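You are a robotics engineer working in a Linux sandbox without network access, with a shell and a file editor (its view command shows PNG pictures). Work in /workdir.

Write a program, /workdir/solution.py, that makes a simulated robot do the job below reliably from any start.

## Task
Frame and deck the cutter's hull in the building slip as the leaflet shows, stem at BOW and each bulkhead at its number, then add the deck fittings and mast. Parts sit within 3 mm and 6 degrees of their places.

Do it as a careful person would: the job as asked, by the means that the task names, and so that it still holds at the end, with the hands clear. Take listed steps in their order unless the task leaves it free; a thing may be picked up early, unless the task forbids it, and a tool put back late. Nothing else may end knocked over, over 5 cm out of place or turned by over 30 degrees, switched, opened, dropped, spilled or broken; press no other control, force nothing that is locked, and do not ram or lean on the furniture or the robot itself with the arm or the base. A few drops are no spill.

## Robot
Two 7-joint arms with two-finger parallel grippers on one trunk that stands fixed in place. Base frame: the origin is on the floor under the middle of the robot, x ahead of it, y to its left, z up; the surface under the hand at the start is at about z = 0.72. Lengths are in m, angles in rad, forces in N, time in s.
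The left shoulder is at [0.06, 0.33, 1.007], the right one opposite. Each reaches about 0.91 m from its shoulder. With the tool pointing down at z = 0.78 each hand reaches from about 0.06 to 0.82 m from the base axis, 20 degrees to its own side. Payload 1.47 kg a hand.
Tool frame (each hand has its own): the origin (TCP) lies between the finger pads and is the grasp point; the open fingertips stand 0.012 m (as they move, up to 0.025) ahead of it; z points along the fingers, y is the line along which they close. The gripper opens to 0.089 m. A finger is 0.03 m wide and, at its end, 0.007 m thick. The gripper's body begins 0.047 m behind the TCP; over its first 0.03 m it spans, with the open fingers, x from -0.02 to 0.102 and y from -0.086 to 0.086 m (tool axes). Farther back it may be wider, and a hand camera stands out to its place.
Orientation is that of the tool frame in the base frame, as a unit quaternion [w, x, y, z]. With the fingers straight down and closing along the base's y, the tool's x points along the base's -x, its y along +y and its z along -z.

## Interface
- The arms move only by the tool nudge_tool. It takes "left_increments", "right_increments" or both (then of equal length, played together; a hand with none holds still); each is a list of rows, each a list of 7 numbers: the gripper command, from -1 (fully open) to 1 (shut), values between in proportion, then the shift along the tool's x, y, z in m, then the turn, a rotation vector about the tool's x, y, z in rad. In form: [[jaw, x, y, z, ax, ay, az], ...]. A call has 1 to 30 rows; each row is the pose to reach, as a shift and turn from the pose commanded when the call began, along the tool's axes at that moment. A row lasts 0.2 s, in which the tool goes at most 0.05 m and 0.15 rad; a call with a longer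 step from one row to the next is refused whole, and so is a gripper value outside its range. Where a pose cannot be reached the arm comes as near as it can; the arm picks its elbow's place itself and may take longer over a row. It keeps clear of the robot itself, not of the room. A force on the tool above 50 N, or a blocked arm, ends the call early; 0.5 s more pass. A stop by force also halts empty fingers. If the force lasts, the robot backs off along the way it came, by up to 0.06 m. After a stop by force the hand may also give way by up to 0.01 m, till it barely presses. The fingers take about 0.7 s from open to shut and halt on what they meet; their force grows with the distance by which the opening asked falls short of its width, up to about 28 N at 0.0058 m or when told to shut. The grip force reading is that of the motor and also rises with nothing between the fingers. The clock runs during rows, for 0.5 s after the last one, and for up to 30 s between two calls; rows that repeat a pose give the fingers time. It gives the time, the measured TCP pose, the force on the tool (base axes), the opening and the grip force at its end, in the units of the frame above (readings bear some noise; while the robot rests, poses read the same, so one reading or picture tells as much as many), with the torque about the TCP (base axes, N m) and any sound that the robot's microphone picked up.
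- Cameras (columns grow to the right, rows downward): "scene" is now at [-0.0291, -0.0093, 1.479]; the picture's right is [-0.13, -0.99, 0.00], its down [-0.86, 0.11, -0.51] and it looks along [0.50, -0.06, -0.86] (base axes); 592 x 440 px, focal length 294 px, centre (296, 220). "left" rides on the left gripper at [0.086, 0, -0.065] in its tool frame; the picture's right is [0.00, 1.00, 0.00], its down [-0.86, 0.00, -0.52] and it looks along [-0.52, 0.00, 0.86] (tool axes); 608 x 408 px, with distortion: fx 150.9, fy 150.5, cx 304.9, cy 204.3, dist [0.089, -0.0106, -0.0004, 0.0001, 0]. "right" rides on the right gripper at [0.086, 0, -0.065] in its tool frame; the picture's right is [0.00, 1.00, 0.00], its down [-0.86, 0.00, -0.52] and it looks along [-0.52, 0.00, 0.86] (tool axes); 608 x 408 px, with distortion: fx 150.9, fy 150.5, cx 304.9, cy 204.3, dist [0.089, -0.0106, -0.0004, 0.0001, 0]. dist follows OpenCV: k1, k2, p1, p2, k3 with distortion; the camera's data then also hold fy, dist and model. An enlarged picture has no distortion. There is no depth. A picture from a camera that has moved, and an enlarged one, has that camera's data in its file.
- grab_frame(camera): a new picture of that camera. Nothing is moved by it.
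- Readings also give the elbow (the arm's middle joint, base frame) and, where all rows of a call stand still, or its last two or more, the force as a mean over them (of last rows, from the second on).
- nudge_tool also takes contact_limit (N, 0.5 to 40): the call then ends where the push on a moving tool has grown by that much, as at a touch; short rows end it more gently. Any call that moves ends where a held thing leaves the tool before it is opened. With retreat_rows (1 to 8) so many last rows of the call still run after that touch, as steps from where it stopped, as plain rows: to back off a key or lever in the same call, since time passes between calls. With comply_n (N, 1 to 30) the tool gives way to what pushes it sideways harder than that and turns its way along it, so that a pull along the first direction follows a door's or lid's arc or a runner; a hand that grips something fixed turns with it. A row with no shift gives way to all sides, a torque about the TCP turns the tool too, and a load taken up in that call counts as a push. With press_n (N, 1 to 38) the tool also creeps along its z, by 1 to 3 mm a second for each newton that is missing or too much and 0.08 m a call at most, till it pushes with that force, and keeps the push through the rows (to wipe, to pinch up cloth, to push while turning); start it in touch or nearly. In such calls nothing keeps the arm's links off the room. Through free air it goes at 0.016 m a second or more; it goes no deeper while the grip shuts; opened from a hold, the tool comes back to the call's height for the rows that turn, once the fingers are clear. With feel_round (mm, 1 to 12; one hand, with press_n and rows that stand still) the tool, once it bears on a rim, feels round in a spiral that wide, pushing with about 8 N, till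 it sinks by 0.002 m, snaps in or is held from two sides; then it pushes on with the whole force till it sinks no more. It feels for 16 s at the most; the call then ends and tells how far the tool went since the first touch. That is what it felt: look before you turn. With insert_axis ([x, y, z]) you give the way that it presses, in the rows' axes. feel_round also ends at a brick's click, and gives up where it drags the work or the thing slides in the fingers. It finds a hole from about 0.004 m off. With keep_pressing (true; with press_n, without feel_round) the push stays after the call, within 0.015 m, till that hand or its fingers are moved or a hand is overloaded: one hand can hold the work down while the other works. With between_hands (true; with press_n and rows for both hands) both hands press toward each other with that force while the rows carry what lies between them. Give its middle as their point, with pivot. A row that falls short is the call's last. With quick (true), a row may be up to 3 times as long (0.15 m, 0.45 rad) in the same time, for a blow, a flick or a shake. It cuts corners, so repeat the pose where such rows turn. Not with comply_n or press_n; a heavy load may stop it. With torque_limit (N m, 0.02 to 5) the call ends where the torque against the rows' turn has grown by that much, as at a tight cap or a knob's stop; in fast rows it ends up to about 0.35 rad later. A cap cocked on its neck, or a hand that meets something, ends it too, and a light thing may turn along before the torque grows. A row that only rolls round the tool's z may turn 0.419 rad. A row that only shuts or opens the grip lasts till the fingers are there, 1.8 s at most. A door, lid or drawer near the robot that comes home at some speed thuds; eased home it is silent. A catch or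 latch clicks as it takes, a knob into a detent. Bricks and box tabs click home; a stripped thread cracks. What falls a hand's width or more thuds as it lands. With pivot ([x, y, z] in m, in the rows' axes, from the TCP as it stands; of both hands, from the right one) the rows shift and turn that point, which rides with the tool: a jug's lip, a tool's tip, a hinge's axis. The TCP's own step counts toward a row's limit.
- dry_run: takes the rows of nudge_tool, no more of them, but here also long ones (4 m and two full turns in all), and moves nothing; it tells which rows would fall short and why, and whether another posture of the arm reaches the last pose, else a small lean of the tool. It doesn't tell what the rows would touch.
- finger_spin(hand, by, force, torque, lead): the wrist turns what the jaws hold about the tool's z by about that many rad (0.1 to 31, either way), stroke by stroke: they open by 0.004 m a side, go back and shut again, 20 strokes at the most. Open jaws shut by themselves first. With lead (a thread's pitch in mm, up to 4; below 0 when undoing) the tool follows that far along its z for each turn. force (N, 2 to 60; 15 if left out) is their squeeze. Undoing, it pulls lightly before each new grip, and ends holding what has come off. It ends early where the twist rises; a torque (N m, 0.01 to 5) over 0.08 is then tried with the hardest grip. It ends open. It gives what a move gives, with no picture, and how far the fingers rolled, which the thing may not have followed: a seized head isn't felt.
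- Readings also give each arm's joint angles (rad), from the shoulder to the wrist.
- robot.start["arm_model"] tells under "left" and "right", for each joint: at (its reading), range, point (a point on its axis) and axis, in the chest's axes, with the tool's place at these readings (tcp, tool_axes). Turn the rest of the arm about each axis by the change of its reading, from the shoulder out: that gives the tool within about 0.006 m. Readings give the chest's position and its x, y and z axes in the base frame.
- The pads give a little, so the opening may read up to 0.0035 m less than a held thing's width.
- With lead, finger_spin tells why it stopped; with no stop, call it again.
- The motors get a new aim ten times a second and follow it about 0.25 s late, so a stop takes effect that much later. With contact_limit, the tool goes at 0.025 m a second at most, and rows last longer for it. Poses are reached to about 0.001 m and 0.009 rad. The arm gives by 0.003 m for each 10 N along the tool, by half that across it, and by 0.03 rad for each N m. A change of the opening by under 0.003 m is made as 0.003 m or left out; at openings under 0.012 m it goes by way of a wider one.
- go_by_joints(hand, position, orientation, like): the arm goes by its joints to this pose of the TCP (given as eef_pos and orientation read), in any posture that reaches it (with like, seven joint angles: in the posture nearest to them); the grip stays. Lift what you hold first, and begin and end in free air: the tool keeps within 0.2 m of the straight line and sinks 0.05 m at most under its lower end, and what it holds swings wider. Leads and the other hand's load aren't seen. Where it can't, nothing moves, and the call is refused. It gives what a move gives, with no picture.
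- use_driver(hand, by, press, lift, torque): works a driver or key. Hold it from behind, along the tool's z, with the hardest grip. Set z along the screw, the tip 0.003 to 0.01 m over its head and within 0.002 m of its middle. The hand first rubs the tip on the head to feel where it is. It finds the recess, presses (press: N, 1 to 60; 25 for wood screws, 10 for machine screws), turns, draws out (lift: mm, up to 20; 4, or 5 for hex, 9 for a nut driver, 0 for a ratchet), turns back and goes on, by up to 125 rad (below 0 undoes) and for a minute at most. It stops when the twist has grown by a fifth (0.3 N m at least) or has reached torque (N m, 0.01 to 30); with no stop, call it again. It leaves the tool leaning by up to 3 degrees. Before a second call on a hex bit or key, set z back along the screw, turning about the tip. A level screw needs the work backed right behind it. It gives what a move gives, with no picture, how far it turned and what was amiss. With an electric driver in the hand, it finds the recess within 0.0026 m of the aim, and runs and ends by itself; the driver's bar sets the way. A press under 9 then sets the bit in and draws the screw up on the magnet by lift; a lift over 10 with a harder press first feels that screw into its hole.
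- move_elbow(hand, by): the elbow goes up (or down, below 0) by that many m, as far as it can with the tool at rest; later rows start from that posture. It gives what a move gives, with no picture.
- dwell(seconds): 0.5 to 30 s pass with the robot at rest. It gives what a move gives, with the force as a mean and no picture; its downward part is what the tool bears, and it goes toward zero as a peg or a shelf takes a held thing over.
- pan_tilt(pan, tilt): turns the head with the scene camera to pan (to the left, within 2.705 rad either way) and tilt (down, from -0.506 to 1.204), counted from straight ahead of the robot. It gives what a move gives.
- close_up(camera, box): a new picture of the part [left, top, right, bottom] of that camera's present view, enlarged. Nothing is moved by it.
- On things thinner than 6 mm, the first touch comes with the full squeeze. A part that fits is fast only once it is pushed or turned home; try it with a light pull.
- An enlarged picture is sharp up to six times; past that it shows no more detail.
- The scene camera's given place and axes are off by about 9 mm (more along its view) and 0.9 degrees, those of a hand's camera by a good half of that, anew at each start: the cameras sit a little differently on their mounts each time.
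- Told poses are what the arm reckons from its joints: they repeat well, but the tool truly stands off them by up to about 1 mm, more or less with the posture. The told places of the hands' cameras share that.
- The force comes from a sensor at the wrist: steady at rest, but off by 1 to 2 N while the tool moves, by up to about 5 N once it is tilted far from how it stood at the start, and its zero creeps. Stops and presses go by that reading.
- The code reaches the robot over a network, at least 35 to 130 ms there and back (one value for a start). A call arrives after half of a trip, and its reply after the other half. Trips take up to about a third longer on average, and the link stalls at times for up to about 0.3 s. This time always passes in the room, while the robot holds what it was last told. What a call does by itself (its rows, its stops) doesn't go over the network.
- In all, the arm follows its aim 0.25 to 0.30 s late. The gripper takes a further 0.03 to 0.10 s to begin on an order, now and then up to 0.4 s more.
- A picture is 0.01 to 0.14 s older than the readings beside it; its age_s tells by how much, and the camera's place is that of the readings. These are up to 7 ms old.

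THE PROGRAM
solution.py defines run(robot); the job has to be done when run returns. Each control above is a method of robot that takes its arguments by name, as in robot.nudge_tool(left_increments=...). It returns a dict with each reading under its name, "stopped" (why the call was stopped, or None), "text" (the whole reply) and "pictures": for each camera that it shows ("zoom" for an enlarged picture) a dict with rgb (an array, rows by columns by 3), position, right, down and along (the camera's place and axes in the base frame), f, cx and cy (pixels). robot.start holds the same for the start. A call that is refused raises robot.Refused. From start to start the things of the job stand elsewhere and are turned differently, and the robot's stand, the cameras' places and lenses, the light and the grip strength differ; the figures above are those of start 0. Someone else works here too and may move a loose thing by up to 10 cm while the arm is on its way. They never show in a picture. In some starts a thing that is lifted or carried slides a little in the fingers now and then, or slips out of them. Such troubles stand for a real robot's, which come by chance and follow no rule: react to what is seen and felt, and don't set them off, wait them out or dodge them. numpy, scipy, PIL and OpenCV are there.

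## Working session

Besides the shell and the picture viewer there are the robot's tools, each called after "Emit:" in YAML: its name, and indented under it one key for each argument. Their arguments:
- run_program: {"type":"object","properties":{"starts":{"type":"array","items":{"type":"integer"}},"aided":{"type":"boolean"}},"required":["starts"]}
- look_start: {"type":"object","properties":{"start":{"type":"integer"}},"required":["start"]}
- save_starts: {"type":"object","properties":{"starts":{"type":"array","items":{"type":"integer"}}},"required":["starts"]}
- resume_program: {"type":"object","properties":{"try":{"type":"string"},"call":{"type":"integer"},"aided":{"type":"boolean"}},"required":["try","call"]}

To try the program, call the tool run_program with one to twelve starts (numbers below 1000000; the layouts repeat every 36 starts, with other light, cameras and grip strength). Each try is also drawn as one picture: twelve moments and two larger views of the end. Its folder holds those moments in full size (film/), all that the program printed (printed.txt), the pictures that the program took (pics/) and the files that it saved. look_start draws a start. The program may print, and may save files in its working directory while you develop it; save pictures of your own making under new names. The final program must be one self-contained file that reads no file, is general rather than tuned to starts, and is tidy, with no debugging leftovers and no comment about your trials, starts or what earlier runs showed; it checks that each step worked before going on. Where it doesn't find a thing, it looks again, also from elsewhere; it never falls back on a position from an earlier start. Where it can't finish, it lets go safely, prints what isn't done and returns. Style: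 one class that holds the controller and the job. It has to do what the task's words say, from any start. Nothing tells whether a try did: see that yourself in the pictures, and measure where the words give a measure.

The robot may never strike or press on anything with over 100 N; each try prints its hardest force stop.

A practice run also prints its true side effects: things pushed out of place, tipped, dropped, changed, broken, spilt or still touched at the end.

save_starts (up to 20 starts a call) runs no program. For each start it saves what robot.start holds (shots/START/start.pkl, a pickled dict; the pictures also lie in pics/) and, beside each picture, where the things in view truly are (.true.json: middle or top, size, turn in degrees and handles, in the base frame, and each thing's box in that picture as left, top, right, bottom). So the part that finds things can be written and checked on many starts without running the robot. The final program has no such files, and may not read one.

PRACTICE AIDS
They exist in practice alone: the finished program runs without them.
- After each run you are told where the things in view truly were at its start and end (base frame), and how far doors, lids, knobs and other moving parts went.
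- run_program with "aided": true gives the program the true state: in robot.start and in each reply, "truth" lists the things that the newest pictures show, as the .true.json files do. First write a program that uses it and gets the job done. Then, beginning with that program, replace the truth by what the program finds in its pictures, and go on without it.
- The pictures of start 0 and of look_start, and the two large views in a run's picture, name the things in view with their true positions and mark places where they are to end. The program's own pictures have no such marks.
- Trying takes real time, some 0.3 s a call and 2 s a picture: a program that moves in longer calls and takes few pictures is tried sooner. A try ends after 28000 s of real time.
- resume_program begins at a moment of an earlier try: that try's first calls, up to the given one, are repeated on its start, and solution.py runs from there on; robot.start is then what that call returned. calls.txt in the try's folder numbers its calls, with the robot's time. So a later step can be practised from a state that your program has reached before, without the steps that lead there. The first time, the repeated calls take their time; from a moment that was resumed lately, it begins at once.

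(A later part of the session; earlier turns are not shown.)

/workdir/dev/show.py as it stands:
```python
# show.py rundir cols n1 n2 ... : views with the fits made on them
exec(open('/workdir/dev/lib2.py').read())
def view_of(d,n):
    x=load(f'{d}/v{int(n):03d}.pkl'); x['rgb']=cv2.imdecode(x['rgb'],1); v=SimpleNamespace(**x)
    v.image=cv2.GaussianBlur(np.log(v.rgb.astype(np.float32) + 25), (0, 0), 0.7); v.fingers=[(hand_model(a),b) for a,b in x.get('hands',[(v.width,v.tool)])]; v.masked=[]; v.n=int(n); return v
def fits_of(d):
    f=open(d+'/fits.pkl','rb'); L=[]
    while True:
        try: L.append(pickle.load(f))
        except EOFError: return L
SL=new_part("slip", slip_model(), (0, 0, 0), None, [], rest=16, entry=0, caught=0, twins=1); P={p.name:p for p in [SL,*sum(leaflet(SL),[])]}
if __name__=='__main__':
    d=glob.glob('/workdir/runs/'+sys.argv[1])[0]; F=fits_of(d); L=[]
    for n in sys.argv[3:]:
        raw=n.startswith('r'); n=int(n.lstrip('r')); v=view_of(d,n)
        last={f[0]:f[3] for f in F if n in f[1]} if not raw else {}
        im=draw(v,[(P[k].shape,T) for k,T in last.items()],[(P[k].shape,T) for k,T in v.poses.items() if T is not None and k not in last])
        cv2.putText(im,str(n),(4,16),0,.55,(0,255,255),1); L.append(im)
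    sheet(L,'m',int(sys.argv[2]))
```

Emit:
run_program:
  starts: [0,3,5,9,12,15,18,23,26,29,32,35]
  aided: true

```text
start 0: the program ran to its end; ended at 351 s after 157 calls; force stops 0; side effects: none; picture: runs/023_start0/film.png
truly, at the start (base frame, m): false keel middle [0.548, -0.105, 0.77], turned -90.0 degrees; bulkhead middle [0.388, 0.245, 0.756], turned 0.0 degrees; bulkhead middle [0.524, 0.245, 0.756], turned 0.0 degrees; bulkhead middle [0.286, 0.245, 0.756], turned 0.0 degrees; bulkhead middle [0.456, 0.245, 0.756], turned 0.0 degrees; bulkhead middle [0.558, 0.245, 0.756], turned 0.0 degrees; bulkhead middle [0.354, 0.245, 0.756], turned 0.0 degrees; bulkhead middle [0.49, 0.245, 0.756], turned 0.0 degrees; bulkhead middle [0.32, 0.245, 0.756], turned 0.0 degrees; bulkhead middle [0.422, 0.245, 0.756], turned 0.0 degrees; transom middle [0.515, 0.143, 0.756], turned -90.0 degrees; deck stringer middle [0.358, -0.032, 0.742], turned -90.0 degrees; deck stringer middle [0.32, -0.032, 0.742], turned -90.0 degrees; aft deck middle [0.307, -0.303, 0.743], turned -90.0 degrees; fore deck middle [0.462, -0.462, 0.743], turned 0.0 degrees; skylight middle [0.227, 0.038, 0.736], turned 18.0 degrees
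truly, at the end (base frame, m): false keel middle [0.548, -0.105, 0.77], turned -90.0 degrees; bulkhead middle [0.388, 0.245, 0.756], turned 0.0 degrees; bulkhead middle [0.524, 0.245, 0.756], turned 0.0 degrees; bulkhead middle [0.286, 0.245, 0.756], turned 0.0 degrees; bulkhead middle [0.456, 0.245, 0.756], turned 0.0 degrees; bulkhead middle [0.558, 0.245, 0.756], turned 0.0 degrees; bulkhead middle [0.354, 0.245, 0.756], turned 0.0 degrees; bulkhead middle [0.49, 0.245, 0.756], turned 0.0 degrees; bulkhead middle [0.32, 0.245, 0.756], turned 0.0 degrees; bulkhead middle [0.422, 0.245, 0.756], turned 0.0 degrees; transom middle [0.515, 0.143, 0.756], turned -90.0 degrees; deck stringer middle [0.358, -0.032, 0.742], turned -90.0 degrees; deck stringer middle [0.32, -0.032, 0.742], turned -90.0 degrees; aft deck middle [0.307, -0.303, 0.743], turned -90.0 degrees; fore deck middle [0.462, -0.462, 0.743], turned 0.0 degrees; skylight middle [0.227, 0.038, 0.736], turned 18.0 degrees
[]
done 0 calls 157 time 350.9 cpu 139

start 3: the program ran to its end; ended at 327 s after 138 calls; force stops 0; side effects: none; picture: runs/023_start3/film.png
truly, at the start (base frame, m): false keel middle [0.648, -0.055, 0.77], turned -90.0 degrees; bulkhead middle [0.488, 0.295, 0.756], turned 0.0 degrees; bulkhead middle [0.624, 0.295, 0.756], turned 0.0 degrees; bulkhead middle [0.386, 0.295, 0.756], turned 0.0 degrees; bulkhead middle [0.556, 0.295, 0.756], turned 0.0 degrees; bulkhead middle [0.658, 0.295, 0.756], turned 0.0 degrees; bulkhead middle [0.454, 0.295, 0.756], turned 0.0 degrees; bulkhead middle [0.59, 0.295, 0.756], turned 0.0 degrees; bulkhead middle [0.42, 0.295, 0.756], turned 0.0 degrees; bulkhead middle [0.522, 0.295, 0.756], turned 0.0 degrees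; transom middle [0.615, 0.193, 0.756], turned -90.0 degrees; deck stringer middle [0.458, 0.018, 0.742], turned -90.0 degrees; deck stringer middle [0.42, 0.018, 0.742], turned -90.0 degrees; aft deck middle [0.407, -0.253, 0.743], turned -90.0 degrees; fore deck middle [0.562, -0.412, 0.743], turned 0.0 degrees; skylight middle [0.381, -0.122, 0.74], turned -14.0 degrees
truly, at the end (base frame, m): false keel middle [0.648, -0.055, 0.77], turned -90.0 degrees; bulkhead middle [0.488, 0.295, 0.756], turned 0.0 degrees; bulkhead middle [0.624, 0.295, 0.756], turned 0.0 degrees; bulkhead middle [0.386, 0.295, 0.756], turned 0.0 degrees; bulkhead middle [0.556, 0.295, 0.756], turned 0.0 degrees; bulkhead middle [0.658, 0.295, 0.756], turned 0.0 degrees; bulkhead middle [0.454, 0.295, 0.756], turned 0.0 degrees; bulkhead middle [0.59, 0.295, 0.756], turned 0.0 degrees; bulkhead middle [0.42, 0.295, 0.756], turned 0.0 degrees; bulkhead middle [0.522, 0.295, 0.756], turned 0.0 degrees; transom middle [0.615, 0.193, 0.756], turned -90.0 degrees; deck stringer middle [0.458, 0.018, 0.742], turned -90.0 degrees; deck stringer middle [0.42, 0.018, 0.742], turned -90.0 degrees; aft deck middle [0.407, -0.253, 0.743], turned -90.0 degrees; fore deck middle [0.562, -0.412, 0.743], turned 0.0 degrees; skylight middle [0.381, -0.122, 0.74], turned -14.0 degrees
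[]
done 0 calls 138 time 326.5 cpu 142

start 5: the program ran to its end; ended at 340 s after 151 calls; force stops 0; side effects: none; picture: runs/023_start5/film.png
truly, at the start (base frame, m): false keel middle [0.548, -0.255, 0.77], turned -90.0 degrees; bulkhead middle [0.388, 0.095, 0.756], turned 0.0 degrees; bulkhead middle [0.524, 0.095, 0.756], turned 0.0 degrees; bulkhead middle [0.286, 0.095, 0.756], turned 0.0 degrees; bulkhead middle [0.456, 0.095, 0.756], turned 0.0 degrees; bulkhead middle [0.558, 0.095, 0.756], turned 0.0 degrees; bulkhead middle [0.354, 0.095, 0.756], turned 0.0 degrees; bulkhead middle [0.49, 0.095, 0.756], turned 0.0 degrees; bulkhead middle [0.32, 0.095, 0.756], turned 0.0 degrees; bulkhead middle [0.422, 0.095, 0.756], turned 0.0 degrees; transom middle [0.515, -0.007, 0.756], turned -90.0 degrees; deck stringer middle [0.358, -0.182, 0.742], turned -90.0 degrees; deck stringer middle [0.32, -0.182, 0.742], turned -90.0 degrees; aft deck middle [0.307, -0.453, 0.743], turned -90.0 degrees; fore deck middle [0.462, -0.612, 0.743], turned 0.0 degrees; skylight middle [0.229, -0.12, 0.736], turned -102.0 degrees
truly, at the end (base frame, m): false keel middle [0.548, -0.255, 0.77], turned -90.0 degrees; bulkhead middle [0.388, 0.095, 0.756], turned 0.0 degrees; bulkhead middle [0.524, 0.095, 0.756], turned 0.0 degrees; bulkhead middle [0.286, 0.095, 0.756], turned 0.0 degrees; bulkhead middle [0.456, 0.095, 0.756], turned 0.0 degrees; bulkhead middle [0.558, 0.095, 0.756], turned 0.0 degrees; bulkhead middle [0.354, 0.095, 0.756], turned 0.0 degrees; bulkhead middle [0.49, 0.095, 0.756], turned 0.0 degrees; bulkhead middle [0.32, 0.095, 0.756], turned 0.0 degrees; bulkhead middle [0.422, 0.095, 0.756], turned 0.0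 degrees; transom middle [0.515, -0.007, 0.756], turned -90.0 degrees; deck stringer middle [0.358, -0.182, 0.742], turned -90.0 degrees; deck stringer middle [0.32, -0.182, 0.742], turned -90.0 degrees; aft deck middle [0.307, -0.453, 0.743], turned -90.0 degrees; fore deck middle [0.462, -0.612, 0.743], turned 0.0 degrees; skylight middle [0.229, -0.12, 0.736], turned -102.0 degrees
[]
done 0 calls 151 time 340.2 cpu 136

start 9: the program ran to its end; ended at 470 s after 196 calls; force stops 0; side effects: none; picture: runs/023_start9/film.png
truly, at the start (base frame, m): false keel middle [0.548, -0.055, 0.77], turned -90.0 degrees; bulkhead middle [0.388, 0.295, 0.756], turned 0.0 degrees; bulkhead middle [0.524, 0.295, 0.756], turned 0.0 degrees; bulkhead middle [0.286, 0.295, 0.756], turned 0.0 degrees; bulkhead middle [0.456, 0.295, 0.756], turned 0.0 degrees; bulkhead middle [0.558, 0.295, 0.756], turned 0.0 degrees; bulkhead middle [0.354, 0.295, 0.756], turned 0.0 degrees; bulkhead middle [0.49, 0.295, 0.756], turned 0.0 degrees; bulkhead middle [0.32, 0.295, 0.756], turned 0.0 degrees; bulkhead middle [0.422, 0.295, 0.756], turned 0.0 degrees; transom middle [0.515, 0.193, 0.756], turned -90.0 degrees; deck stringer middle [0.358, 0.018, 0.742], turned -90.0 degrees; deck stringer middle [0.32, 0.018, 0.742], turned -90.0 degrees; aft deck middle [0.307, -0.253, 0.743], turned -90.0 degrees; fore deck middle [0.462, -0.412, 0.743], turned 0.0 degrees; skylight middle [0.266, 0.024, 0.74], turned 98.0 degrees
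truly, at the end (base frame, m): false keel middle [0.548, -0.055, 0.77], turned -90.0 degrees; bulkhead middle [0.388, 0.295, 0.756], turned 0.0 degrees; bulkhead middle [0.524, 0.295, 0.756], turned 0.0 degrees; bulkhead middle [0.286, 0.295, 0.756], turned 0.0 degrees; bulkhead middle [0.456, 0.295, 0.756], turned 0.0 degrees; bulkhead middle [0.558, 0.295, 0.756], turned 0.0 degrees; bulkhead middle [0.354, 0.295, 0.756], turned 0.0 degrees; bulkhead middle [0.49, 0.295, 0.756], turned 0.0 degrees; bulkhead middle [0.32, 0.295, 0.756], turned 0.0 degrees; bulkhead middle [0.422, 0.295, 0.756], turned 0.0 degrees; transom middle [0.515, 0.193, 0.756], turned -90.0 degrees; deck stringer middle [0.358, 0.018, 0.742], turned -90.0 degrees; deck stringer middle [0.32, 0.018, 0.742], turned -90.0 degrees; aft deck middle [0.307, -0.253, 0.743], turned -90.0 degrees; fore deck middle [0.462, -0.412, 0.743], turned 0.0 degrees; skylight middle [0.266, 0.024, 0.74], turned 98.0 degrees
['aft deck']
done 0 calls 196 time 469.6 cpu 186

start 12: the program ran to its end; ended at 333 s after 150 calls; force stops 0; side effects: none; picture: runs/023_start12/film.png
truly, at the start (base frame, m): false keel middle [0.598, -0.105, 0.77], turned -90.0 degrees; bulkhead middle [0.438, 0.245, 0.756], turned 0.0 degrees; bulkhead middle [0.574, 0.245, 0.756], turned 0.0 degrees; bulkhead middle [0.336, 0.245, 0.756], turned 0.0 degrees; bulkhead middle [0.506, 0.245, 0.756], turned 0.0 degrees; bulkhead middle [0.608, 0.245, 0.756], turned 0.0 degrees; bulkhead middle [0.404, 0.245, 0.756], turned 0.0 degrees; bulkhead middle [0.54, 0.245, 0.756], turned 0.0 degrees; bulkhead middle [0.37, 0.245, 0.756], turned 0.0 degrees; bulkhead middle [0.472, 0.245, 0.756], turned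 0.0 degrees; transom middle [0.565, 0.143, 0.756], turned -90.0 degrees; deck stringer middle [0.408, -0.032, 0.742], turned -90.0 degrees; deck stringer middle [0.37, -0.032, 0.742], turned -90.0 degrees; aft deck middle [0.357, -0.303, 0.743], turned -90.0 degrees; fore deck middle [0.512, -0.462, 0.743], turned 0.0 degrees; skylight middle [0.293, -0.059, 0.74], turned 105.0 degrees
truly, at the end (base frame, m): false keel middle [0.598, -0.105, 0.77], turned -90.0 degrees; bulkhead middle [0.438, 0.245, 0.756], turned 0.0 degrees; bulkhead middle [0.574, 0.245, 0.756], turned 0.0 degrees; bulkhead middle [0.336, 0.245, 0.756], turned 0.0 degrees; bulkhead middle [0.506, 0.245, 0.756], turned 0.0 degrees; bulkhead middle [0.608, 0.245, 0.756], turned 0.0 degrees; bulkhead middle [0.404, 0.245, 0.756], turned 0.0 degrees; bulkhead middle [0.54, 0.245, 0.756], turned 0.0 degrees; bulkhead middle [0.37, 0.245, 0.756], turned 0.0 degrees; bulkhead middle [0.472, 0.245, 0.756], turned 0.0 degrees; transom middle [0.565, 0.143, 0.756], turned -90.0 degrees; deck stringer middle [0.408, -0.032, 0.742], turned -90.0 degrees; deck stringer middle [0.37, -0.032, 0.742], turned -90.0 degrees; aft deck middle [0.357, -0.303, 0.743], turned -90.0 degrees; fore deck middle [0.512, -0.462, 0.743], turned 0.0 degrees; skylight middle [0.293, -0.059, 0.74], turned 105.0 degrees
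[]
done 0 calls 150 time 332.9 cpu 137

start 15: the program ran to its end; ended at 342 s after 159 calls; force stops 0; side effects: none; picture: runs/023_start15/film.png
truly, at the start (base frame, m): false keel middle [0.748, -0.155, 0.77], turned -90.0 degrees; bulkhead middle [0.588, 0.195, 0.756], turned 0.0 degrees; bulkhead middle [0.724, 0.195, 0.756], turned 0.0 degrees; bulkhead middle [0.486, 0.195, 0.756], turned 0.0 degrees; bulkhead middle [0.656, 0.195, 0.756], turned 0.0 degrees; bulkhead middle [0.758, 0.195, 0.756], turned 0.0 degrees; bulkhead middle [0.554, 0.195, 0.756], turned 0.0 degrees; bulkhead middle [0.69, 0.195, 0.756], turned 0.0 degrees; bulkhead middle [0.52, 0.195, 0.756], turned 0.0 degrees; bulkhead middle [0.622, 0.195, 0.756], turned 0.0 degrees; transom middle [0.715, 0.093, 0.756], turned -90.0 degrees; deck stringer middle [0.558, -0.082, 0.742], turned -90.0 degrees; deck stringer middle [0.52, -0.082, 0.742], turned -90.0 degrees; aft deck middle [0.507, -0.353, 0.743], turned -90.0 degrees; fore deck middle [0.662, -0.512, 0.743], turned 0.0 degrees; skylight middle [0.467, 0.091, 0.74], turned -105.0 degrees
truly, at the end (base frame, m): false keel middle [0.748, -0.155, 0.77], turned -90.0 degrees; bulkhead middle [0.588, 0.195, 0.756], turned 0.0 degrees; bulkhead middle [0.724, 0.195, 0.756], turned 0.0 degrees; bulkhead middle [0.486, 0.195, 0.756], turned 0.0 degrees; bulkhead middle [0.656, 0.195, 0.756], turned 0.0 degrees; bulkhead middle [0.758, 0.195, 0.756], turned 0.0 degrees; bulkhead middle [0.554, 0.195, 0.756], turned 0.0 degrees; bulkhead middle [0.69, 0.195, 0.756], turned 0.0 degrees; bulkhead middle [0.52, 0.195, 0.756], turned 0.0 degrees; bulkhead middle [0.622, 0.195, 0.756], turned 0.0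 degrees; transom middle [0.715, 0.093, 0.756], turned -90.0 degrees; deck stringer middle [0.558, -0.082, 0.742], turned -90.0 degrees; deck stringer middle [0.52, -0.082, 0.742], turned -90.0 degrees; aft deck middle [0.507, -0.353, 0.743], turned -90.0 degrees; fore deck middle [0.662, -0.512, 0.743], turned 0.0 degrees; skylight middle [0.467, 0.091, 0.74], turned -105.0 degrees
[]
done 0 calls 159 time 341.8 cpu 128

start 18: the program ran to its end; ended at 343 s after 154 calls; force stops 0; side effects: none; picture: runs/023_start18/film.png
truly, at the start (base frame, m): false keel middle [0.548, -0.155, 0.77], turned -90.0 degrees; bulkhead middle [0.388, 0.195, 0.756], turned 0.0 degrees; bulkhead middle [0.524, 0.195, 0.756], turned 0.0 degrees; bulkhead middle [0.286, 0.195, 0.756], turned 0.0 degrees; bulkhead middle [0.456, 0.195, 0.756], turned 0.0 degrees; bulkhead middle [0.558, 0.195, 0.756], turned 0.0 degrees; bulkhead middle [0.354, 0.195, 0.756], turned 0.0 degrees; bulkhead middle [0.49, 0.195, 0.756], turned 0.0 degrees; bulkhead middle [0.32, 0.195, 0.756], turned 0.0 degrees; bulkhead middle [0.422, 0.195, 0.756], turned 0.0 degrees; transom middle [0.515, 0.093, 0.756], turned -90.0 degrees; deck stringer middle [0.358, -0.082, 0.742], turned -90.0 degrees; deck stringer middle [0.32, -0.082, 0.742], turned -90.0 degrees; aft deck middle [0.307, -0.353, 0.743], turned -90.0 degrees; fore deck middle [0.462, -0.512, 0.743], turned 0.0 degrees; skylight middle [0.265, 0.108, 0.74], turned 117.0 degrees
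truly, at the end (base frame, m): false keel middle [0.548, -0.155, 0.77], turned -90.0 degrees; bulkhead middle [0.388, 0.195, 0.756], turned 0.0 degrees; bulkhead middle [0.524, 0.195, 0.756], turned 0.0 degrees; bulkhead middle [0.286, 0.195, 0.756], turned 0.0 degrees; bulkhead middle [0.456, 0.195, 0.756], turned 0.0 degrees; bulkhead middle [0.558, 0.195, 0.756], turned 0.0 degrees; bulkhead middle [0.354, 0.195, 0.756], turned 0.0 degrees; bulkhead middle [0.49, 0.195, 0.756], turned 0.0 degrees; bulkhead middle [0.32, 0.195, 0.756], turned 0.0 degrees; bulkhead middle [0.422, 0.195, 0.756], turned 0.0 degrees; transom middle [0.515, 0.093, 0.756], turned -90.0 degrees; deck stringer middle [0.358, -0.082, 0.742], turned -90.0 degrees; deck stringer middle [0.32, -0.082, 0.742], turned -90.0 degrees; aft deck middle [0.307, -0.353, 0.743], turned -90.0 degrees; fore deck middle [0.462, -0.512, 0.743], turned 0.0 degrees; skylight middle [0.265, 0.108, 0.74], turned 117.0 degrees
[]
done 0 calls 154 time 342.8 cpu 136

start 23: the program ran to its end; ended at 333 s after 142 calls; force stops 0; side effects: none; picture: runs/023_start23/film.png
truly, at the start (base frame, m): false keel middle [0.698, -0.105, 0.77], turned -90.0 degrees; bulkhead middle [0.538, 0.245, 0.756], turned 0.0 degrees; bulkhead middle [0.674, 0.245, 0.756], turned 0.0 degrees; bulkhead middle [0.436, 0.245, 0.756], turned 0.0 degrees; bulkhead middle [0.606, 0.245, 0.756], turned 0.0 degrees; bulkhead middle [0.708, 0.245, 0.756], turned 0.0 degrees; bulkhead middle [0.504, 0.245, 0.756], turned 0.0 degrees; bulkhead middle [0.64, 0.245, 0.756], turned 0.0 degrees; bulkhead middle [0.47, 0.245, 0.756], turned 0.0 degrees; bulkhead middle [0.572, 0.245, 0.756], turned 0.0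 degrees; transom middle [0.665, 0.143, 0.756], turned -90.0 degrees; deck stringer middle [0.508, -0.032, 0.742], turned -90.0 degrees; deck stringer middle [0.47, -0.032, 0.742], turned -90.0 degrees; aft deck middle [0.457, -0.303, 0.743], turned -90.0 degrees; fore deck middle [0.612, -0.462, 0.743], turned 0.0 degrees; skylight middle [0.415, -0.089, 0.74], turned -70.0 degrees
truly, at the end (base frame, m): false keel middle [0.698, -0.105, 0.77], turned -90.0 degrees; bulkhead middle [0.538, 0.245, 0.756], turned 0.0 degrees; bulkhead middle [0.674, 0.245, 0.756], turned 0.0 degrees; bulkhead middle [0.436, 0.245, 0.756], turned 0.0 degrees; bulkhead middle [0.606, 0.245, 0.756], turned 0.0 degrees; bulkhead middle [0.708, 0.245, 0.756], turned 0.0 degrees; bulkhead middle [0.504, 0.245, 0.756], turned 0.0 degrees; bulkhead middle [0.64, 0.245, 0.756], turned 0.0 degrees; bulkhead middle [0.47, 0.245, 0.756], turned 0.0 degrees; bulkhead middle [0.572, 0.245, 0.756], turned 0.0 degrees; transom middle [0.665, 0.143, 0.756], turned -90.0 degrees; deck stringer middle [0.508, -0.032, 0.742], turned -90.0 degrees; deck stringer middle [0.47, -0.032, 0.742], turned -90.0 degrees; aft deck middle [0.457, -0.303, 0.743], turned -90.0 degrees; fore deck middle [0.612, -0.462, 0.743], turned 0.0 degrees; skylight middle [0.415, -0.089, 0.74], turned -70.0 degrees
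[]
done 0 calls 142 time 332.7 cpu 137

start 26: the program ran to its end; ended at 406 s after 180 calls; force stops 0; side effects: none; picture: runs/023_start26/film.png
truly, at the start (base frame, m): false keel middle [0.598, -0.105, 0.77], turned -90.0 degrees; bulkhead middle [0.438, 0.245, 0.756], turned 0.0 degrees; bulkhead middle [0.574, 0.245, 0.756], turned 0.0 degrees; bulkhead middle [0.336, 0.245, 0.756], turned 0.0 degrees; bulkhead middle [0.506, 0.245, 0.756], turned 0.0 degrees; bulkhead middle [0.608, 0.245, 0.756], turned 0.0 degrees; bulkhead middle [0.404, 0.245, 0.756], turned 0.0 degrees; bulkhead middle [0.54, 0.245, 0.756], turned 0.0 degrees; bulkhead middle [0.37, 0.245, 0.756], turned 0.0 degrees; bulkhead middle [0.472, 0.245, 0.756], turned 0.0 degrees; transom middle [0.565, 0.143, 0.756], turned -90.0 degrees; deck stringer middle [0.408, -0.032, 0.742], turned -90.0 degrees; deck stringer middle [0.37, -0.032, 0.742], turned -90.0 degrees; aft deck middle [0.357, -0.303, 0.743], turned -90.0 degrees; fore deck middle [0.512, -0.462, 0.743], turned 0.0 degrees; skylight middle [0.307, 0.074, 0.74], turned 83.0 degrees
truly, at the end (base frame, m): false keel middle [0.598, -0.105, 0.77], turned -90.0 degrees; bulkhead middle [0.438, 0.245, 0.756], turned 0.0 degrees; bulkhead middle [0.574, 0.245, 0.756], turned 0.0 degrees; bulkhead middle [0.336, 0.245, 0.756], turned 0.0 degrees; bulkhead middle [0.506, 0.245, 0.756], turned 0.0 degrees; bulkhead middle [0.608, 0.245, 0.756], turned 0.0 degrees; bulkhead middle [0.404, 0.245, 0.756], turned 0.0 degrees; bulkhead middle [0.54, 0.245, 0.756], turned 0.0 degrees; bulkhead middle [0.37, 0.245, 0.756], turned 0.0 degrees; bulkhead middle [0.472, 0.245, 0.756], turned 0.0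 degrees; transom middle [0.565, 0.143, 0.756], turned -90.0 degrees; deck stringer middle [0.408, -0.032, 0.742], turned -90.0 degrees; deck stringer middle [0.37, -0.032, 0.742], turned -90.0 degrees; aft deck middle [0.357, -0.303, 0.743], turned -90.0 degrees; fore deck middle [0.512, -0.462, 0.743], turned 0.0 degrees; skylight middle [0.307, 0.074, 0.74], turned 83.0 degrees
['mast']
done 0 calls 180 time 405.7 cpu 153

start 29: the program ran to its end; ended at 329 s after 142 calls; force stops 0; side effects: none; picture: runs/023_start29/film.png
truly, at the start (base frame, m): false keel middle [0.598, -0.255, 0.77], turned -90.0 degrees; bulkhead middle [0.438, 0.095, 0.756], turned 0.0 degrees; bulkhead middle [0.574, 0.095, 0.756], turned 0.0 degrees; bulkhead middle [0.336, 0.095, 0.756], turned 0.0 degrees; bulkhead middle [0.506, 0.095, 0.756], turned 0.0 degrees; bulkhead middle [0.608, 0.095, 0.756], turned 0.0 degrees; bulkhead middle [0.404, 0.095, 0.756], turned 0.0 degrees; bulkhead middle [0.54, 0.095, 0.756], turned 0.0 degrees; bulkhead middle [0.37, 0.095, 0.756], turned 0.0 degrees; bulkhead middle [0.472, 0.095, 0.756], turned 0.0 degrees; transom middle [0.565, -0.007, 0.756], turned -90.0 degrees; deck stringer middle [0.408, -0.182, 0.742], turned -90.0 degrees; deck stringer middle [0.37, -0.182, 0.742], turned -90.0 degrees; aft deck middle [0.357, -0.453, 0.743], turned -90.0 degrees; fore deck middle [0.512, -0.612, 0.743], turned 0.0 degrees; skylight middle [0.333, -0.066, 0.74], turned 21.0 degrees
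truly, at the end (base frame, m): false keel middle [0.598, -0.255, 0.77], turned -90.0 degrees; bulkhead middle [0.438, 0.095, 0.756], turned 0.0 degrees; bulkhead middle [0.574, 0.095, 0.756], turned 0.0 degrees; bulkhead middle [0.336, 0.095, 0.756], turned 0.0 degrees; bulkhead middle [0.506, 0.095, 0.756], turned 0.0 degrees; bulkhead middle [0.608, 0.095, 0.756], turned 0.0 degrees; bulkhead middle [0.404, 0.095, 0.756], turned 0.0 degrees; bulkhead middle [0.54, 0.095, 0.756], turned 0.0 degrees; bulkhead middle [0.37, 0.095, 0.756], turned 0.0 degrees; bulkhead middle [0.472, 0.095, 0.756], turned 0.0 degrees; transom middle [0.565, -0.007, 0.756], turned -90.0 degrees; deck stringer middle [0.408, -0.182, 0.742], turned -90.0 degrees; deck stringer middle [0.37, -0.182, 0.742], turned -90.0 degrees; aft deck middle [0.357, -0.453, 0.743], turned -90.0 degrees; fore deck middle [0.512, -0.612, 0.743], turned 0.0 degrees; skylight middle [0.333, -0.066, 0.74], turned 21.0 degrees
[]
done 0 calls 142 time 329.4 cpu 156

start 32: the program ran to its end; ended at 324 s after 137 calls; force stops 0; side effects: none; picture: runs/023_start32/film.png
truly, at the start (base frame, m): false keel middle [0.598, -0.105, 0.77], turned -90.0 degrees; bulkhead middle [0.438, 0.245, 0.756], turned 0.0 degrees; bulkhead middle [0.574, 0.245, 0.756], turned 0.0 degrees; bulkhead middle [0.336, 0.245, 0.756], turned 0.0 degrees; bulkhead middle [0.506, 0.245, 0.756], turned 0.0 degrees; bulkhead middle [0.608, 0.245, 0.756], turned 0.0 degrees; bulkhead middle [0.404, 0.245, 0.756], turned 0.0 degrees; bulkhead middle [0.54, 0.245, 0.756], turned 0.0 degrees; bulkhead middle [0.37, 0.245, 0.756], turned 0.0 degrees; bulkhead middle [0.472, 0.245, 0.756], turned 0.0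 degrees; transom middle [0.565, 0.143, 0.756], turned -90.0 degrees; deck stringer middle [0.408, -0.032, 0.742], turned -90.0 degrees; deck stringer middle [0.37, -0.032, 0.742], turned -90.0 degrees; aft deck middle [0.357, -0.303, 0.743], turned -90.0 degrees; fore deck middle [0.512, -0.462, 0.743], turned 0.0 degrees; skylight middle [0.298, 0.0, 0.74], turned -23.0 degrees
truly, at the end (base frame, m): false keel middle [0.598, -0.105, 0.77], turned -90.0 degrees; bulkhead middle [0.438, 0.245, 0.756], turned 0.0 degrees; bulkhead middle [0.574, 0.245, 0.756], turned 0.0 degrees; bulkhead middle [0.336, 0.245, 0.756], turned 0.0 degrees; bulkhead middle [0.506, 0.245, 0.756], turned 0.0 degrees; bulkhead middle [0.608, 0.245, 0.756], turned 0.0 degrees; bulkhead middle [0.404, 0.245, 0.756], turned 0.0 degrees; bulkhead middle [0.54, 0.245, 0.756], turned 0.0 degrees; bulkhead middle [0.37, 0.245, 0.756], turned 0.0 degrees; bulkhead middle [0.472, 0.245, 0.756], turned 0.0 degrees; transom middle [0.565, 0.143, 0.756], turned -90.0 degrees; deck stringer middle [0.408, -0.032, 0.742], turned -90.0 degrees; deck stringer middle [0.37, -0.032, 0.742], turned -90.0 degrees; aft deck middle [0.357, -0.303, 0.743], turned -90.0 degrees; fore deck middle [0.512, -0.462, 0.743], turned 0.0 degrees; skylight middle [0.298, 0.0, 0.74], turned -23.0 degrees
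[]
done 0 calls 137 time 323.9 cpu 165

start 35: the program ran to its end; ended at 542 s after 235 calls; force stops 0; side effects: none; picture: runs/023_start35/film.png
truly, at the start (base frame, m): false keel middle [0.548, -0.055, 0.77], turned -90.0 degrees; bulkhead middle [0.388, 0.295, 0.756], turned 0.0 degrees; bulkhead middle [0.524, 0.295, 0.756], turned 0.0 degrees; bulkhead middle [0.286, 0.295, 0.756], turned 0.0 degrees; bulkhead middle [0.456, 0.295, 0.756], turned 0.0 degrees; bulkhead middle [0.558, 0.295, 0.756], turned 0.0 degrees; bulkhead middle [0.354, 0.295, 0.756], turned 0.0 degrees; bulkhead middle [0.49, 0.295, 0.756], turned 0.0 degrees; bulkhead middle [0.32, 0.295, 0.756], turned 0.0 degrees; bulkhead middle [0.422, 0.295, 0.756], turned 0.0 degrees; transom middle [0.515, 0.193, 0.756], turned -90.0 degrees; deck stringer middle [0.358, 0.018, 0.742], turned -90.0 degrees; deck stringer middle [0.32, 0.018, 0.742], turned -90.0 degrees; aft deck middle [0.307, -0.253, 0.743], turned -90.0 degrees; fore deck middle [0.462, -0.412, 0.743], turned 0.0 degrees; skylight middle [0.229, 0.148, 0.735], turned -91.0 degrees
truly, at the end (base frame, m): false keel middle [0.548, -0.055, 0.77], turned -90.0 degrees; bulkhead middle [0.388, 0.295, 0.756], turned 0.0 degrees; bulkhead middle [0.524, 0.295, 0.756], turned 0.0 degrees; bulkhead middle [0.286, 0.295, 0.756], turned 0.0 degrees; bulkhead middle [0.456, 0.295, 0.756], turned 0.0 degrees; bulkhead middle [0.558, 0.295, 0.756], turned 0.0 degrees; bulkhead middle [0.354, 0.295, 0.756], turned 0.0 degrees; bulkhead middle [0.49, 0.295, 0.756], turned 0.0 degrees; bulkhead middle [0.32, 0.295, 0.756], turned 0.0 degrees; bulkhead middle [0.422, 0.295, 0.756], turned 0.0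 degrees; transom middle [0.515, 0.193, 0.756], turned -90.0 degrees; deck stringer middle [0.358, 0.018, 0.742], turned -90.0 degrees; deck stringer middle [0.32, 0.018, 0.742], turned -90.0 degrees; aft deck middle [0.307, -0.253, 0.743], turned -90.0 degrees; fore deck middle [0.462, -0.412, 0.743], turned 0.0 degrees; skylight middle [0.229, 0.148, 0.735], turned -91.0 degrees
['aft deck', 'fore deck']
done 0 calls 235 time 542.3 cpu 206
```

```bash
cd /workdir; for s in 9 35 26; do echo "--- $s"; grep -v "found bulk" runs/023_start$s/log.txt | cut -c1-190; done; tail -qn2 runs/023_start{0,3}/log.txt; grep -h "SHORT\|STOP" runs/023_*/log.txt | cut -c1-220 | head
```

```text
--- 9
  10   14.8    fit slip v[2] d [0.03 0.58 -1.14 | -0.72 0.21 -0.03] sh 0.92/0.91 n 678 sd 0.18 0.14 0.29 0.31 0.15 0.07
  10   14.8    fit slip v[2] d [0.25 -0.44 -1.40 | 0.74 -0.17 -0.01] sh 0.66/0.67 n 689 sd 0.22 0.16 0.34 0.32 0.16 0.08
  32   48.2 calibrated right [-3.74 -0.07 -3.15 | 0.26 0.09 0.22] [450.06 -41.96 745.65 | 0.00 0.00 -89.85]
  63  101.2 calibrated left [2.72 3.52 6.93 | -0.14 -0.45 -0.02] [450.01 -41.91 745.32 | 0.00 0.00 -89.96]
 101  153.8 found keel [548.55 -41.74 730.19 | 0.04 -0.03 -89.95]
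 101  153.8 found fore deck [462.59 -411.59 747.67 | -0.46 0.13 0.05]
 101  153.8 found port stringer [357.80 18.01 746.50 | -0.32 0.13 -89.96]
 101  153.8 found starboard stringer [319.63 17.82 746.49 | -1.01 1.04 -90.05]
 101  153.8 found mast [535.69 -297.76 733.01 | 1.27 0.64 -69.39]
 101  153.8 found transom [515.11 193.10 784.41 | -0.54 -0.67 -89.84]
 114  204.8 make_out aft deck v[25, 26, 27] [216.92 412.01 748.29 | -1.12 2.64 36.33] tilt 3 sh 0.17/0.16 n 1008 col 0.41 cpu 11
 114  204.8    fit aft deck v[25, 26, 27] d [0.02 -0.50 -1.38 | -0.16 -1.34 0.74] sh 0.17/0.16 n 1005 sd 0.11 0.07 0.14 0.24 0.15 0.10
 125  233.9 make_out aft deck v[28, 29, 30] [235.04 429.90 743.54 | 1.18 -2.84 -178.56] tilt 2 sh 0.24/0.21 n 929 col 0.40 cpu 7
 125  233.9    fit aft deck v[28, 29, 30] d [0.50 -0.46 -0.62 | -0.80 -0.06 -0.70] sh 0.25/0.20 n 938 sd 0.11 0.07 0.14 0.21 0.13 0.09
 134  256.3 make_out aft deck v[31, 32, 33] [176.07 521.48 742.00 | 11.36 -1.28 74.89] tilt 11 sh 0.23/0.21 n 826 col 0.60 cpu 8
 134  256.3    fit aft deck v[31, 32, 33] d [0.18 -1.55 0.23 | 2.09 0.10 0.63] sh 0.27/0.24 n 886 sd 0.10 0.07 0.11 0.20 0.13 0.08
 143  281.0 make_out aft deck v[34, 35, 36] [207.79 456.84 740.98 | 3.71 8.58 -42.67] tilt 9 sh 0.21/0.16 n 1039 col 0.57 cpu 8
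 143  281.0    fit aft deck v[34, 35, 36] d [0.34 -0.35 -0.07 | -0.19 0.63 0.10] sh 0.23/0.14 n 1045 sd 0.09 0.10 0.15 0.20 0.18 0.12
 158  319.3 make_out grating v[37, 38, 39] [247.30 -443.99 734.55 | -0.05 -0.11 5.38] tilt 0 sh 0.94/0.90 n 1445 col 0.65 cpu 18
 158  319.3    fit grating v[37, 38, 39] d [0.00 0.00 0.00 | 0.02 -0.00 -0.00] sh 0.94/0.90 n 1445 sd 0.04 0.04 0.06 0.21 0.18 0.09
 158  319.3 found grating [247.30 -443.99 734.55 | -0.03 -0.11 5.37]
 167  356.2 make_out companion v[40, 41, 42] [291.51 -360.94 734.76 | -0.15 -0.38 -0.66] tilt 0 sh 0.91/0.89 n 321 col 0.61 cpu 16
 167  356.2    fit companion v[40, 41, 42] d [0.00 0.00 -0.00 | 0.03 0.00 -0.00] sh 0.89/0.87 n 321 sd 0.04 0.05 0.06 0.16 0.12 0.08
 167  356.2 found companion [291.51 -360.94 734.76 | -0.12 -0.38 -0.66]
 178  393.2 make_out windlass v[43, 44, 45] [425.12 -299.69 734.45 | -0.09 -0.08 90.19] tilt 0 sh 0.93/0.88 n 416 col 0.60 cpu 15
 178  393.2    fit windlass v[43, 44, 45] d [0.00 -0.00 0.00 | -0.00 -0.02 -0.00] sh 0.93/0.88 n 416 sd 0.04 0.03 0.05 0.11 0.16 0.07
 178  393.2 found windlass [425.12 -299.69 734.45 | 0.09 -0.07 -89.81]
 189  429.8 make_out skylight v[46, 47, 48] [266.13 24.18 734.37 | 0.17 0.02 97.84] tilt 0 sh 0.97/0.96 n 891 col 0.57 cpu 19
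 189  429.8    fit skylight v[46, 47, 48] d [-0.00 -0.00 -0.00 | -0.01 0.00 0.00] sh 0.97/0.96 n 891 sd 0.04 0.04 0.04 0.18 0.16 0.09
 189  429.8 found skylight [266.13 24.18 734.37 | -0.01 0.15 -82.15]
 189  429.8 missing ['aft deck']
 194  461.9 reach True
 196  469.6 move True 31
--- 35
  10   14.2    fit slip v[2] d [-8.99 -1.29 -6.73 | -0.06 -0.34 -0.05] sh 0.95/0.95 n 610 sd 0.17 0.14 0.28 0.31 0.14 0.07
  10   14.2    fit slip v[2] d [9.31 1.54 -7.08 | 0.09 0.39 -0.00] sh 0.71/0.72 n 611 sd 0.20 0.16 0.32 0.32 0.15 0.08
  34   48.0 calibrated right [0.06 -4.06 -8.46 | -0.09 -0.71 0.31] [449.93 -40.87 745.08 | 0.00 0.00 -89.96]
  62   95.1 calibrated left [1.52 -2.29 -4.98 | -0.31 0.18 0.42] [450.05 -41.91 745.22 | 0.00 0.00 -89.81]
  94  138.9 found keel [548.56 -40.75 730.17 | 0.09 -0.04 -90.01]
  94  138.9 found port stringer [320.16 18.17 747.02 | -0.79 0.59 -89.87]
  94  138.9 found starboard stringer [358.20 18.41 746.96 | -0.57 0.25 -89.85]
  94  138.9 found mast [535.81 -303.32 731.35 | -0.72 -0.62 -70.79]
  94  138.9 found transom [515.30 193.77 783.72 | -0.71 -0.37 -89.53]
 108  189.3 make_out fore deck v[25, 26, 27] [419.38 541.65 744.31 | 0.10 -4.56 -170.29] tilt 3 sh 0.18/0.16 n 1090 col 0.56 cpu 10
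 108  189.3    fit fore deck v[25, 26, 27] d [0.04 -0.13 -0.38 | -0.27 -0.28 -0.10] sh 0.19/0.16 n 1088 sd 0.12 0.11 0.16 0.41 0.14 0.08
 119  217.0 make_out fore deck v[28, 29, 30] [446.84 231.77 802.75 | 73.17 -76.88 -67.83] tilt 97 sh 0.79/0.78 n 51 col 0.66 cpu 8
 119  217.0    fit fore deck v[28, 29, 30] d [-0.49 0.06 -0.32 | -0.24 -0.02 -0.16] sh 0.80/0.80 n 52 sd 1.68 1.26 0.74 0.50 0.30 0.74
 129  241.2 make_out fore deck v[31, 32, 33] [301.64 500.58 750.13 | -4.28 1.62 -119.55] tilt 4 sh 0.22/0.20 n 1111 col 0.64 cpu 7
 129  241.2    fit fore deck v[31, 32, 33] d [-0.37 0.14 0.11 | -0.33 -0.21 0.10] sh 0.23/0.20 n 1113 sd 0.13 0.11 0.17 0.34 0.13 0.08
 138  263.2 make_out fore deck v[34, 35, 36] [239.99 452.63 743.53 | 0.58 1.63 -110.98] tilt 1 sh 0.21/0.20 n 1090 col 0.64 cpu 8
 138  263.2    fit fore deck v[34, 35, 36] d [-0.02 0.18 -1.50 | -0.42 0.48 0.33] sh 0.22/0.21 n 1087 sd 0.13 0.12 0.20 0.33 0.16 0.10
 147  288.6 make_out aft deck v[37, 38, 39] [212.67 422.95 738.47 | -2.50 5.70 -140.10] tilt 5 sh 0.21/0.16 n 948 col 0.44 cpu 9
 147  288.6    fit aft deck v[37, 38, 39] d [1.59 1.02 -1.02 | -0.72 0.74 0.37] sh 0.23/0.17 n 967 sd 0.10 0.07 0.13 0.24 0.13 0.09
 156  311.6 make_out aft deck v[40, 41, 42] [163.00 532.33 750.01 | 14.09 3.40 75.94] tilt 13 sh 0.29/0.21 n 915 col 0.60 cpu 7
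 156  311.6    fit aft deck v[40, 41, 42] d [-0.40 0.01 -0.60 | 0.70 0.15 0.02] sh 0.29/0.20 n 917 sd 0.09 0.07 0.10 0.18 0.11 0.08
 165  334.4 make_out aft deck v[43, 44, 45] [196.92 518.10 743.02 | -0.63 1.82 61.22] tilt 2 sh 0.22/0.19 n 927 col 0.63 cpu 7
 165  334.4    fit aft deck v[43, 44, 45] d [-0.16 0.07 0.56 | 0.69 1.10 -0.27] sh 0.22/0.20 n 928 sd 0.09 0.07 0.12 0.20 0.16 0.09
 174  357.2 make_out aft deck v[46, 47, 48] [282.02 509.37 741.25 | 0.20 -0.08 -45.45] tilt 0 sh 0.18/0.16 n 904 col 0.57 cpu 9
 174  357.2    fit aft deck v[46, 47, 48] d [-0.40 0.10 -0.04 | -0.67 -0.12 0.24] sh 0.18/0.17 n 858 sd 0.09 0.09 0.15 0.33 0.17 0.11
 191  400.9 make_out grating v[49, 50, 51] [277.06 -460.63 734.20 | -0.11 -0.08 105.14] tilt 0 sh 0.96/0.95 n 1427 col 0.57 cpu 13
 191  400.9    fit grating v[49, 50, 51] d [-0.00 -0.00 0.00 | -0.00 0.02 0.01] sh 0.96/0.95 n 1427 sd 0.04 0.04 0.05 0.20 0.18 0.09
 191  400.9 found grating [277.06 -460.63 734.20 | 0.07 -0.12 -74.85]
 202  433.7 make_out companion v[52, 53, 54] [269.74 -123.82 734.24 | 0.15 -0.41 -12.76] tilt 0 sh 0.94/0.94 n 316 col 0.79 cpu 15
 202  433.7    fit companion v[52, 53, 54] d [-0.00 -0.00 -0.00 | -0.00 -0.00 0.01] sh 0.94/0.94 n 316 sd 0.03 0.04 0.05 0.13 0.12 0.07
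 202  433.7 found companion [269.74 -123.82 734.23 | 0.15 -0.42 -12.75]
 214  471.7 make_out windlass v[55, 56, 57] [448.75 -307.99 734.25 | -0.17 -0.00 108.73] tilt 0 sh 0.94/0.91 n 322 col 0.60 cpu 12
 214  471.7    fit windlass v[55, 56, 57] d [-0.00 0.00 0.00 | 0.01 0.02 -0.01] sh 0.94/0.91 n 320 sd 0.04 0.04 0.06 0.13 0.16 0.08
 214  471.7 found windlass [448.75 -307.99 734.26 | -0.02 -0.17 -71.27]
 227  511.9 make_out skylight v[58, 59, 60] [232.55 148.07 730.60 | 23.68 -24.07 -88.58] tilt 30 sh 0.94/0.91 n 893 col 0.56 cpu 10
 227  511.9    fit skylight v[58, 59, 60] d [-0.00 0.00 -0.00 | 0.01 0.00 -0.00] sh 0.94/0.91 n 893 sd 0.04 0.05 0.04 0.14 0.14 0.12
 227  511.9 found skylight [232.55 148.07 730.60 | 23.69 -24.08 -88.58]
 227  511.9 missing ['aft deck', 'fore deck']
 233  534.6 reach True
 235  542.3 move True 31
--- 26
  10   14.7    fit slip v[2] d [-1.85 -1.49 -6.21 | -1.18 0.44 0.01] sh 0.84/0.83 n 700 sd 0.24 0.10 0.25 0.37 0.16 0.06
  10   14.7    fit slip v[2] d [1.80 1.38 -5.82 | 1.02 -0.41 0.08] sh 0.60/0.62 n 700 sd 0.27 0.12 0.31 0.38 0.17 0.06
  32   47.7 calibrated right [-0.67 2.31 -7.86 | 0.52 0.40 0.28] [500.10 -91.91 745.38 | 0.00 0.00 -89.99]
  62   97.2 calibrated left [-1.78 1.56 -3.31 | 0.25 0.29 -0.20] [499.84 -91.47 744.83 | 0.00 0.00 -89.92]
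  99  148.8 found keel [598.36 -92.12 728.51 | -0.22 -0.22 -89.87]
  99  148.8 found fore deck [512.81 -462.08 748.33 | -1.80 -0.03 0.08]
  99  148.8 found aft deck [358.03 -303.34 748.18 | -0.31 -0.04 -89.89]
  99  148.8 found port stringer [369.91 -31.82 746.78 | -1.15 1.05 -89.86]
  99  148.8 found starboard stringer [408.06 -31.66 747.00 | -0.84 0.77 -89.85]
  99  148.8 found transom [564.66 143.85 782.43 | -0.21 -0.27 -89.93]
 109  194.2 make_out mast v[25, 26, 27] [333.73 -504.44 730.22 | -2.20 -2.06 32.28] tilt 3 sh 0.34/0.22 n 374 col 0.38 cpu 9
 109  194.2    fit mast v[25, 26, 27] d [0.81 1.40 0.16 | 0.63 -0.40 2.00] sh 0.32/0.17 n 373 sd 0.09 0.12 0.16 0.06 0.05 2.50
 119  220.4 make_out mast v[28, 29, 30] [307.05 -486.18 726.94 | 0.39 -4.24 -145.40] tilt 3 sh 0.28/0.17 n 374 col 0.36 cpu 6
 119  220.4    fit mast v[28, 29, 30] d [0.65 0.34 0.19 | 0.05 -0.20 0.96] sh 0.30/0.18 n 372 sd 0.11 0.12 0.14 0.06 0.05 2.75
 133  252.2 make_out grating v[31, 32, 33] [308.11 -502.99 734.47 | -0.26 -0.07 96.77] tilt 0 sh 0.95/0.95 n 1422 col 0.92 cpu 18
 133  252.2    fit grating v[31, 32, 33] d [0.00 0.00 0.00 | 0.00 -0.00 0.00] sh 0.95/0.95 n 1422 sd 0.04 0.05 0.06 0.21 0.20 0.09
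 133  252.2 found grating [308.11 -502.99 734.47 | 0.06 -0.24 -83.23]
 145  291.0 make_out companion v[34, 35, 36] [330.13 -194.19 734.49 | -0.03 -0.64 -4.32] tilt 1 sh 0.93/0.90 n 304 col 0.90 cpu 12
 145  291.0    fit companion v[34, 35, 36] d [0.00 -0.00 0.00 | -0.00 0.00 0.01] sh 0.93/0.90 n 304 sd 0.04 0.04 0.05 0.14 0.16 0.08
 145  291.0 found companion [330.13 -194.19 734.49 | -0.03 -0.64 -4.31]
 156  324.7 make_out windlass v[37, 38, 39] [475.24 -350.16 734.31 | -0.15 -0.17 -90.08] tilt 0 sh 0.87/0.75 n 406 col 0.80 cpu 16
 156  324.7    fit windlass v[37, 38, 39] d [0.00 0.01 -0.00 | 0.02 -0.00 0.00] sh 0.87/0.74 n 406 sd 0.04 0.04 0.06 0.12 0.16 0.07
 156  324.7 found windlass [475.24 -350.16 734.30 | -0.14 -0.18 -90.07]
 171  371.8 make_out skylight v[40, 41, 42] [306.78 74.30 734.09 | 0.21 0.03 82.63] tilt 0 sh 0.97/0.96 n 865 col 0.47 cpu 12
 171  371.8    fit skylight v[40, 41, 42] d [-0.00 0.00 0.00 | 0.00 0.00 -0.00] sh 0.97/0.96 n 865 sd 0.05 0.05 0.05 0.20 0.19 0.10
 171  371.8 found skylight [306.78 74.30 734.09 | -0.03 0.22 -97.37]
 171  371.8 missing ['mast']
 178  398.0 reach True
 180  405.7 move True 31
 155  343.3 reach True
 157  350.9 move True 31
 136  319.0 reach True
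 138  326.5 move True 31
```

```bash
cd /workdir && python3 dev/show.py 023_start35 4 17 18 19 20 21 22 23 24 2>&1 | tail -3; cat dev/lib.py | head -40
```

```text
import sys,glob,pickle,time
for f in ['src/a_geom.py','src/c_vision.py','src/c_with_scan.py']: exec(open('/workdir/'+f).read())
np.set_printoptions(suppress=True,linewidth=200,precision=4,legacy='1.25')
def load(f): return pickle.load(open(f,'rb'))
def draw(view,items,others=(),scale=1):
    im=np.ascontiguousarray(view.rgb[...,::-1]).copy()
    if scale!=1: im=cv2.resize(im,None,fx=scale,fy=scale,interpolation=cv2.INTER_CUBIC)
    for shape,T in items:
        k=visible_edges(view,shape,T,[o for o in list(others)+list(items) if o[0] is not shape or o[1] is not T],3000)
        for u,v in (project(view,apply(T,shape.points[k]))[0]+.5)*scale-.5: cv2.circle(im,(int(u*16),int(v*16)),12,(0,255,0),-1,cv2.LINE_AA,4)
    return im
def sheet(L,name,cols=2):
    h=max(l.shape[0] for l in L); w=max(l.shape[1] for l in L)
    L=[cv2.copyMakeBorder(l,0,h-l.shape[0],0,w-l.shape[1],cv2.BORDER_CONSTANT) for l in L]
    while len(L)%cols: L.append(np.zeros_like(L[0]))
    cv2.imwrite(f'/workdir/pics/{name}.png',np.vstack([np.hstack(L[i:i+cols]) for i in range(0,len(L),cols)]))
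def dimfit(build,D,free,groups,iters=8,verbose=True,radius=(10,8,6,5,4,4,4,4),pspread=(.002,.002,.002,.01,.01,.01),dsig=3.,others=(),vsig=None):
    """groups: list of [views, T]; fits dims + one pose per group (+ per view shift)"""
    D=dict(D); D0=dict(D); T0=[g[1].copy() for g in groups]; nf=len(free)
    views=[(gi,v) for gi,g in enumerate(groups) for v in g[0]]; c0=[v.camera.copy() for _,v in views]
    n=nf+6*len(groups)+(6*len(views) if vsig is not None else 0)
    for it in range(iters):
        sh=build(D); dP=[]
        for k in free:
            s2=build({**D,k:D[k]+.02}); r=s2.rows[sh.edge]; dP.append(((r[:,:3]+(r[:,3:6]-r[:,:3])*sh.fraction[:,None])*MM-sh.points)/.02)
        dP=np.array(dP).reshape(nf,len(sh.points),3); J=[];PL=[];W=[]
        for vi,(gi,v) in enumerate(views):
            T=groups[gi][1]; k=visible_edges(v,sh,T,others,1500)
            if len(k)<5: continue
            R=radius[min(it,len(radius)-1)]
            dep=np.median(project(v,apply(T,sh.points[k]))[1])
            st,sl,rad=edge_profiles(v,sh,T,k,R*dep/v.f); pl,w=edge_peaks(st,rad)
            j=np.zeros((len(k),n)); j[:,:nf]=np.einsum('fnd,nd->nf',dP[:,k],sl[:,:3]); j[:,nf+6*gi:nf+6*gi+6]=sl
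            if vsig is not None:
                A=inv(v.camera)@T; s3=sl[:,:3]@A[:3,:3].T; pc=apply(A,sh.points[k]); o=nf+6*len(groups)+6*vi
                j[:,o:o+6]=-np.c_[s3,np.cross(pc,s3)]
            J.append(j);PL.append(pl);W.append(w)
        J,PL,W=map(np.concatenate,(J,PL,W))
        sig=np.r_[np.full(nf,dsig),np.tile(pspread,len(groups)),np.tile(vsig,len(views)) if vsig is not None else []]
        cur=np.r_[[D[k]-D0[k] for k in free],np.concatenate([to_vector(inv(a)@g[1]) for a,g in zip(T0,groups)]),np.concatenate([to_vector(inv(c)@v.camera) for c,(_,v) in zip(c0,views)]) if vsig is not None else []]
```

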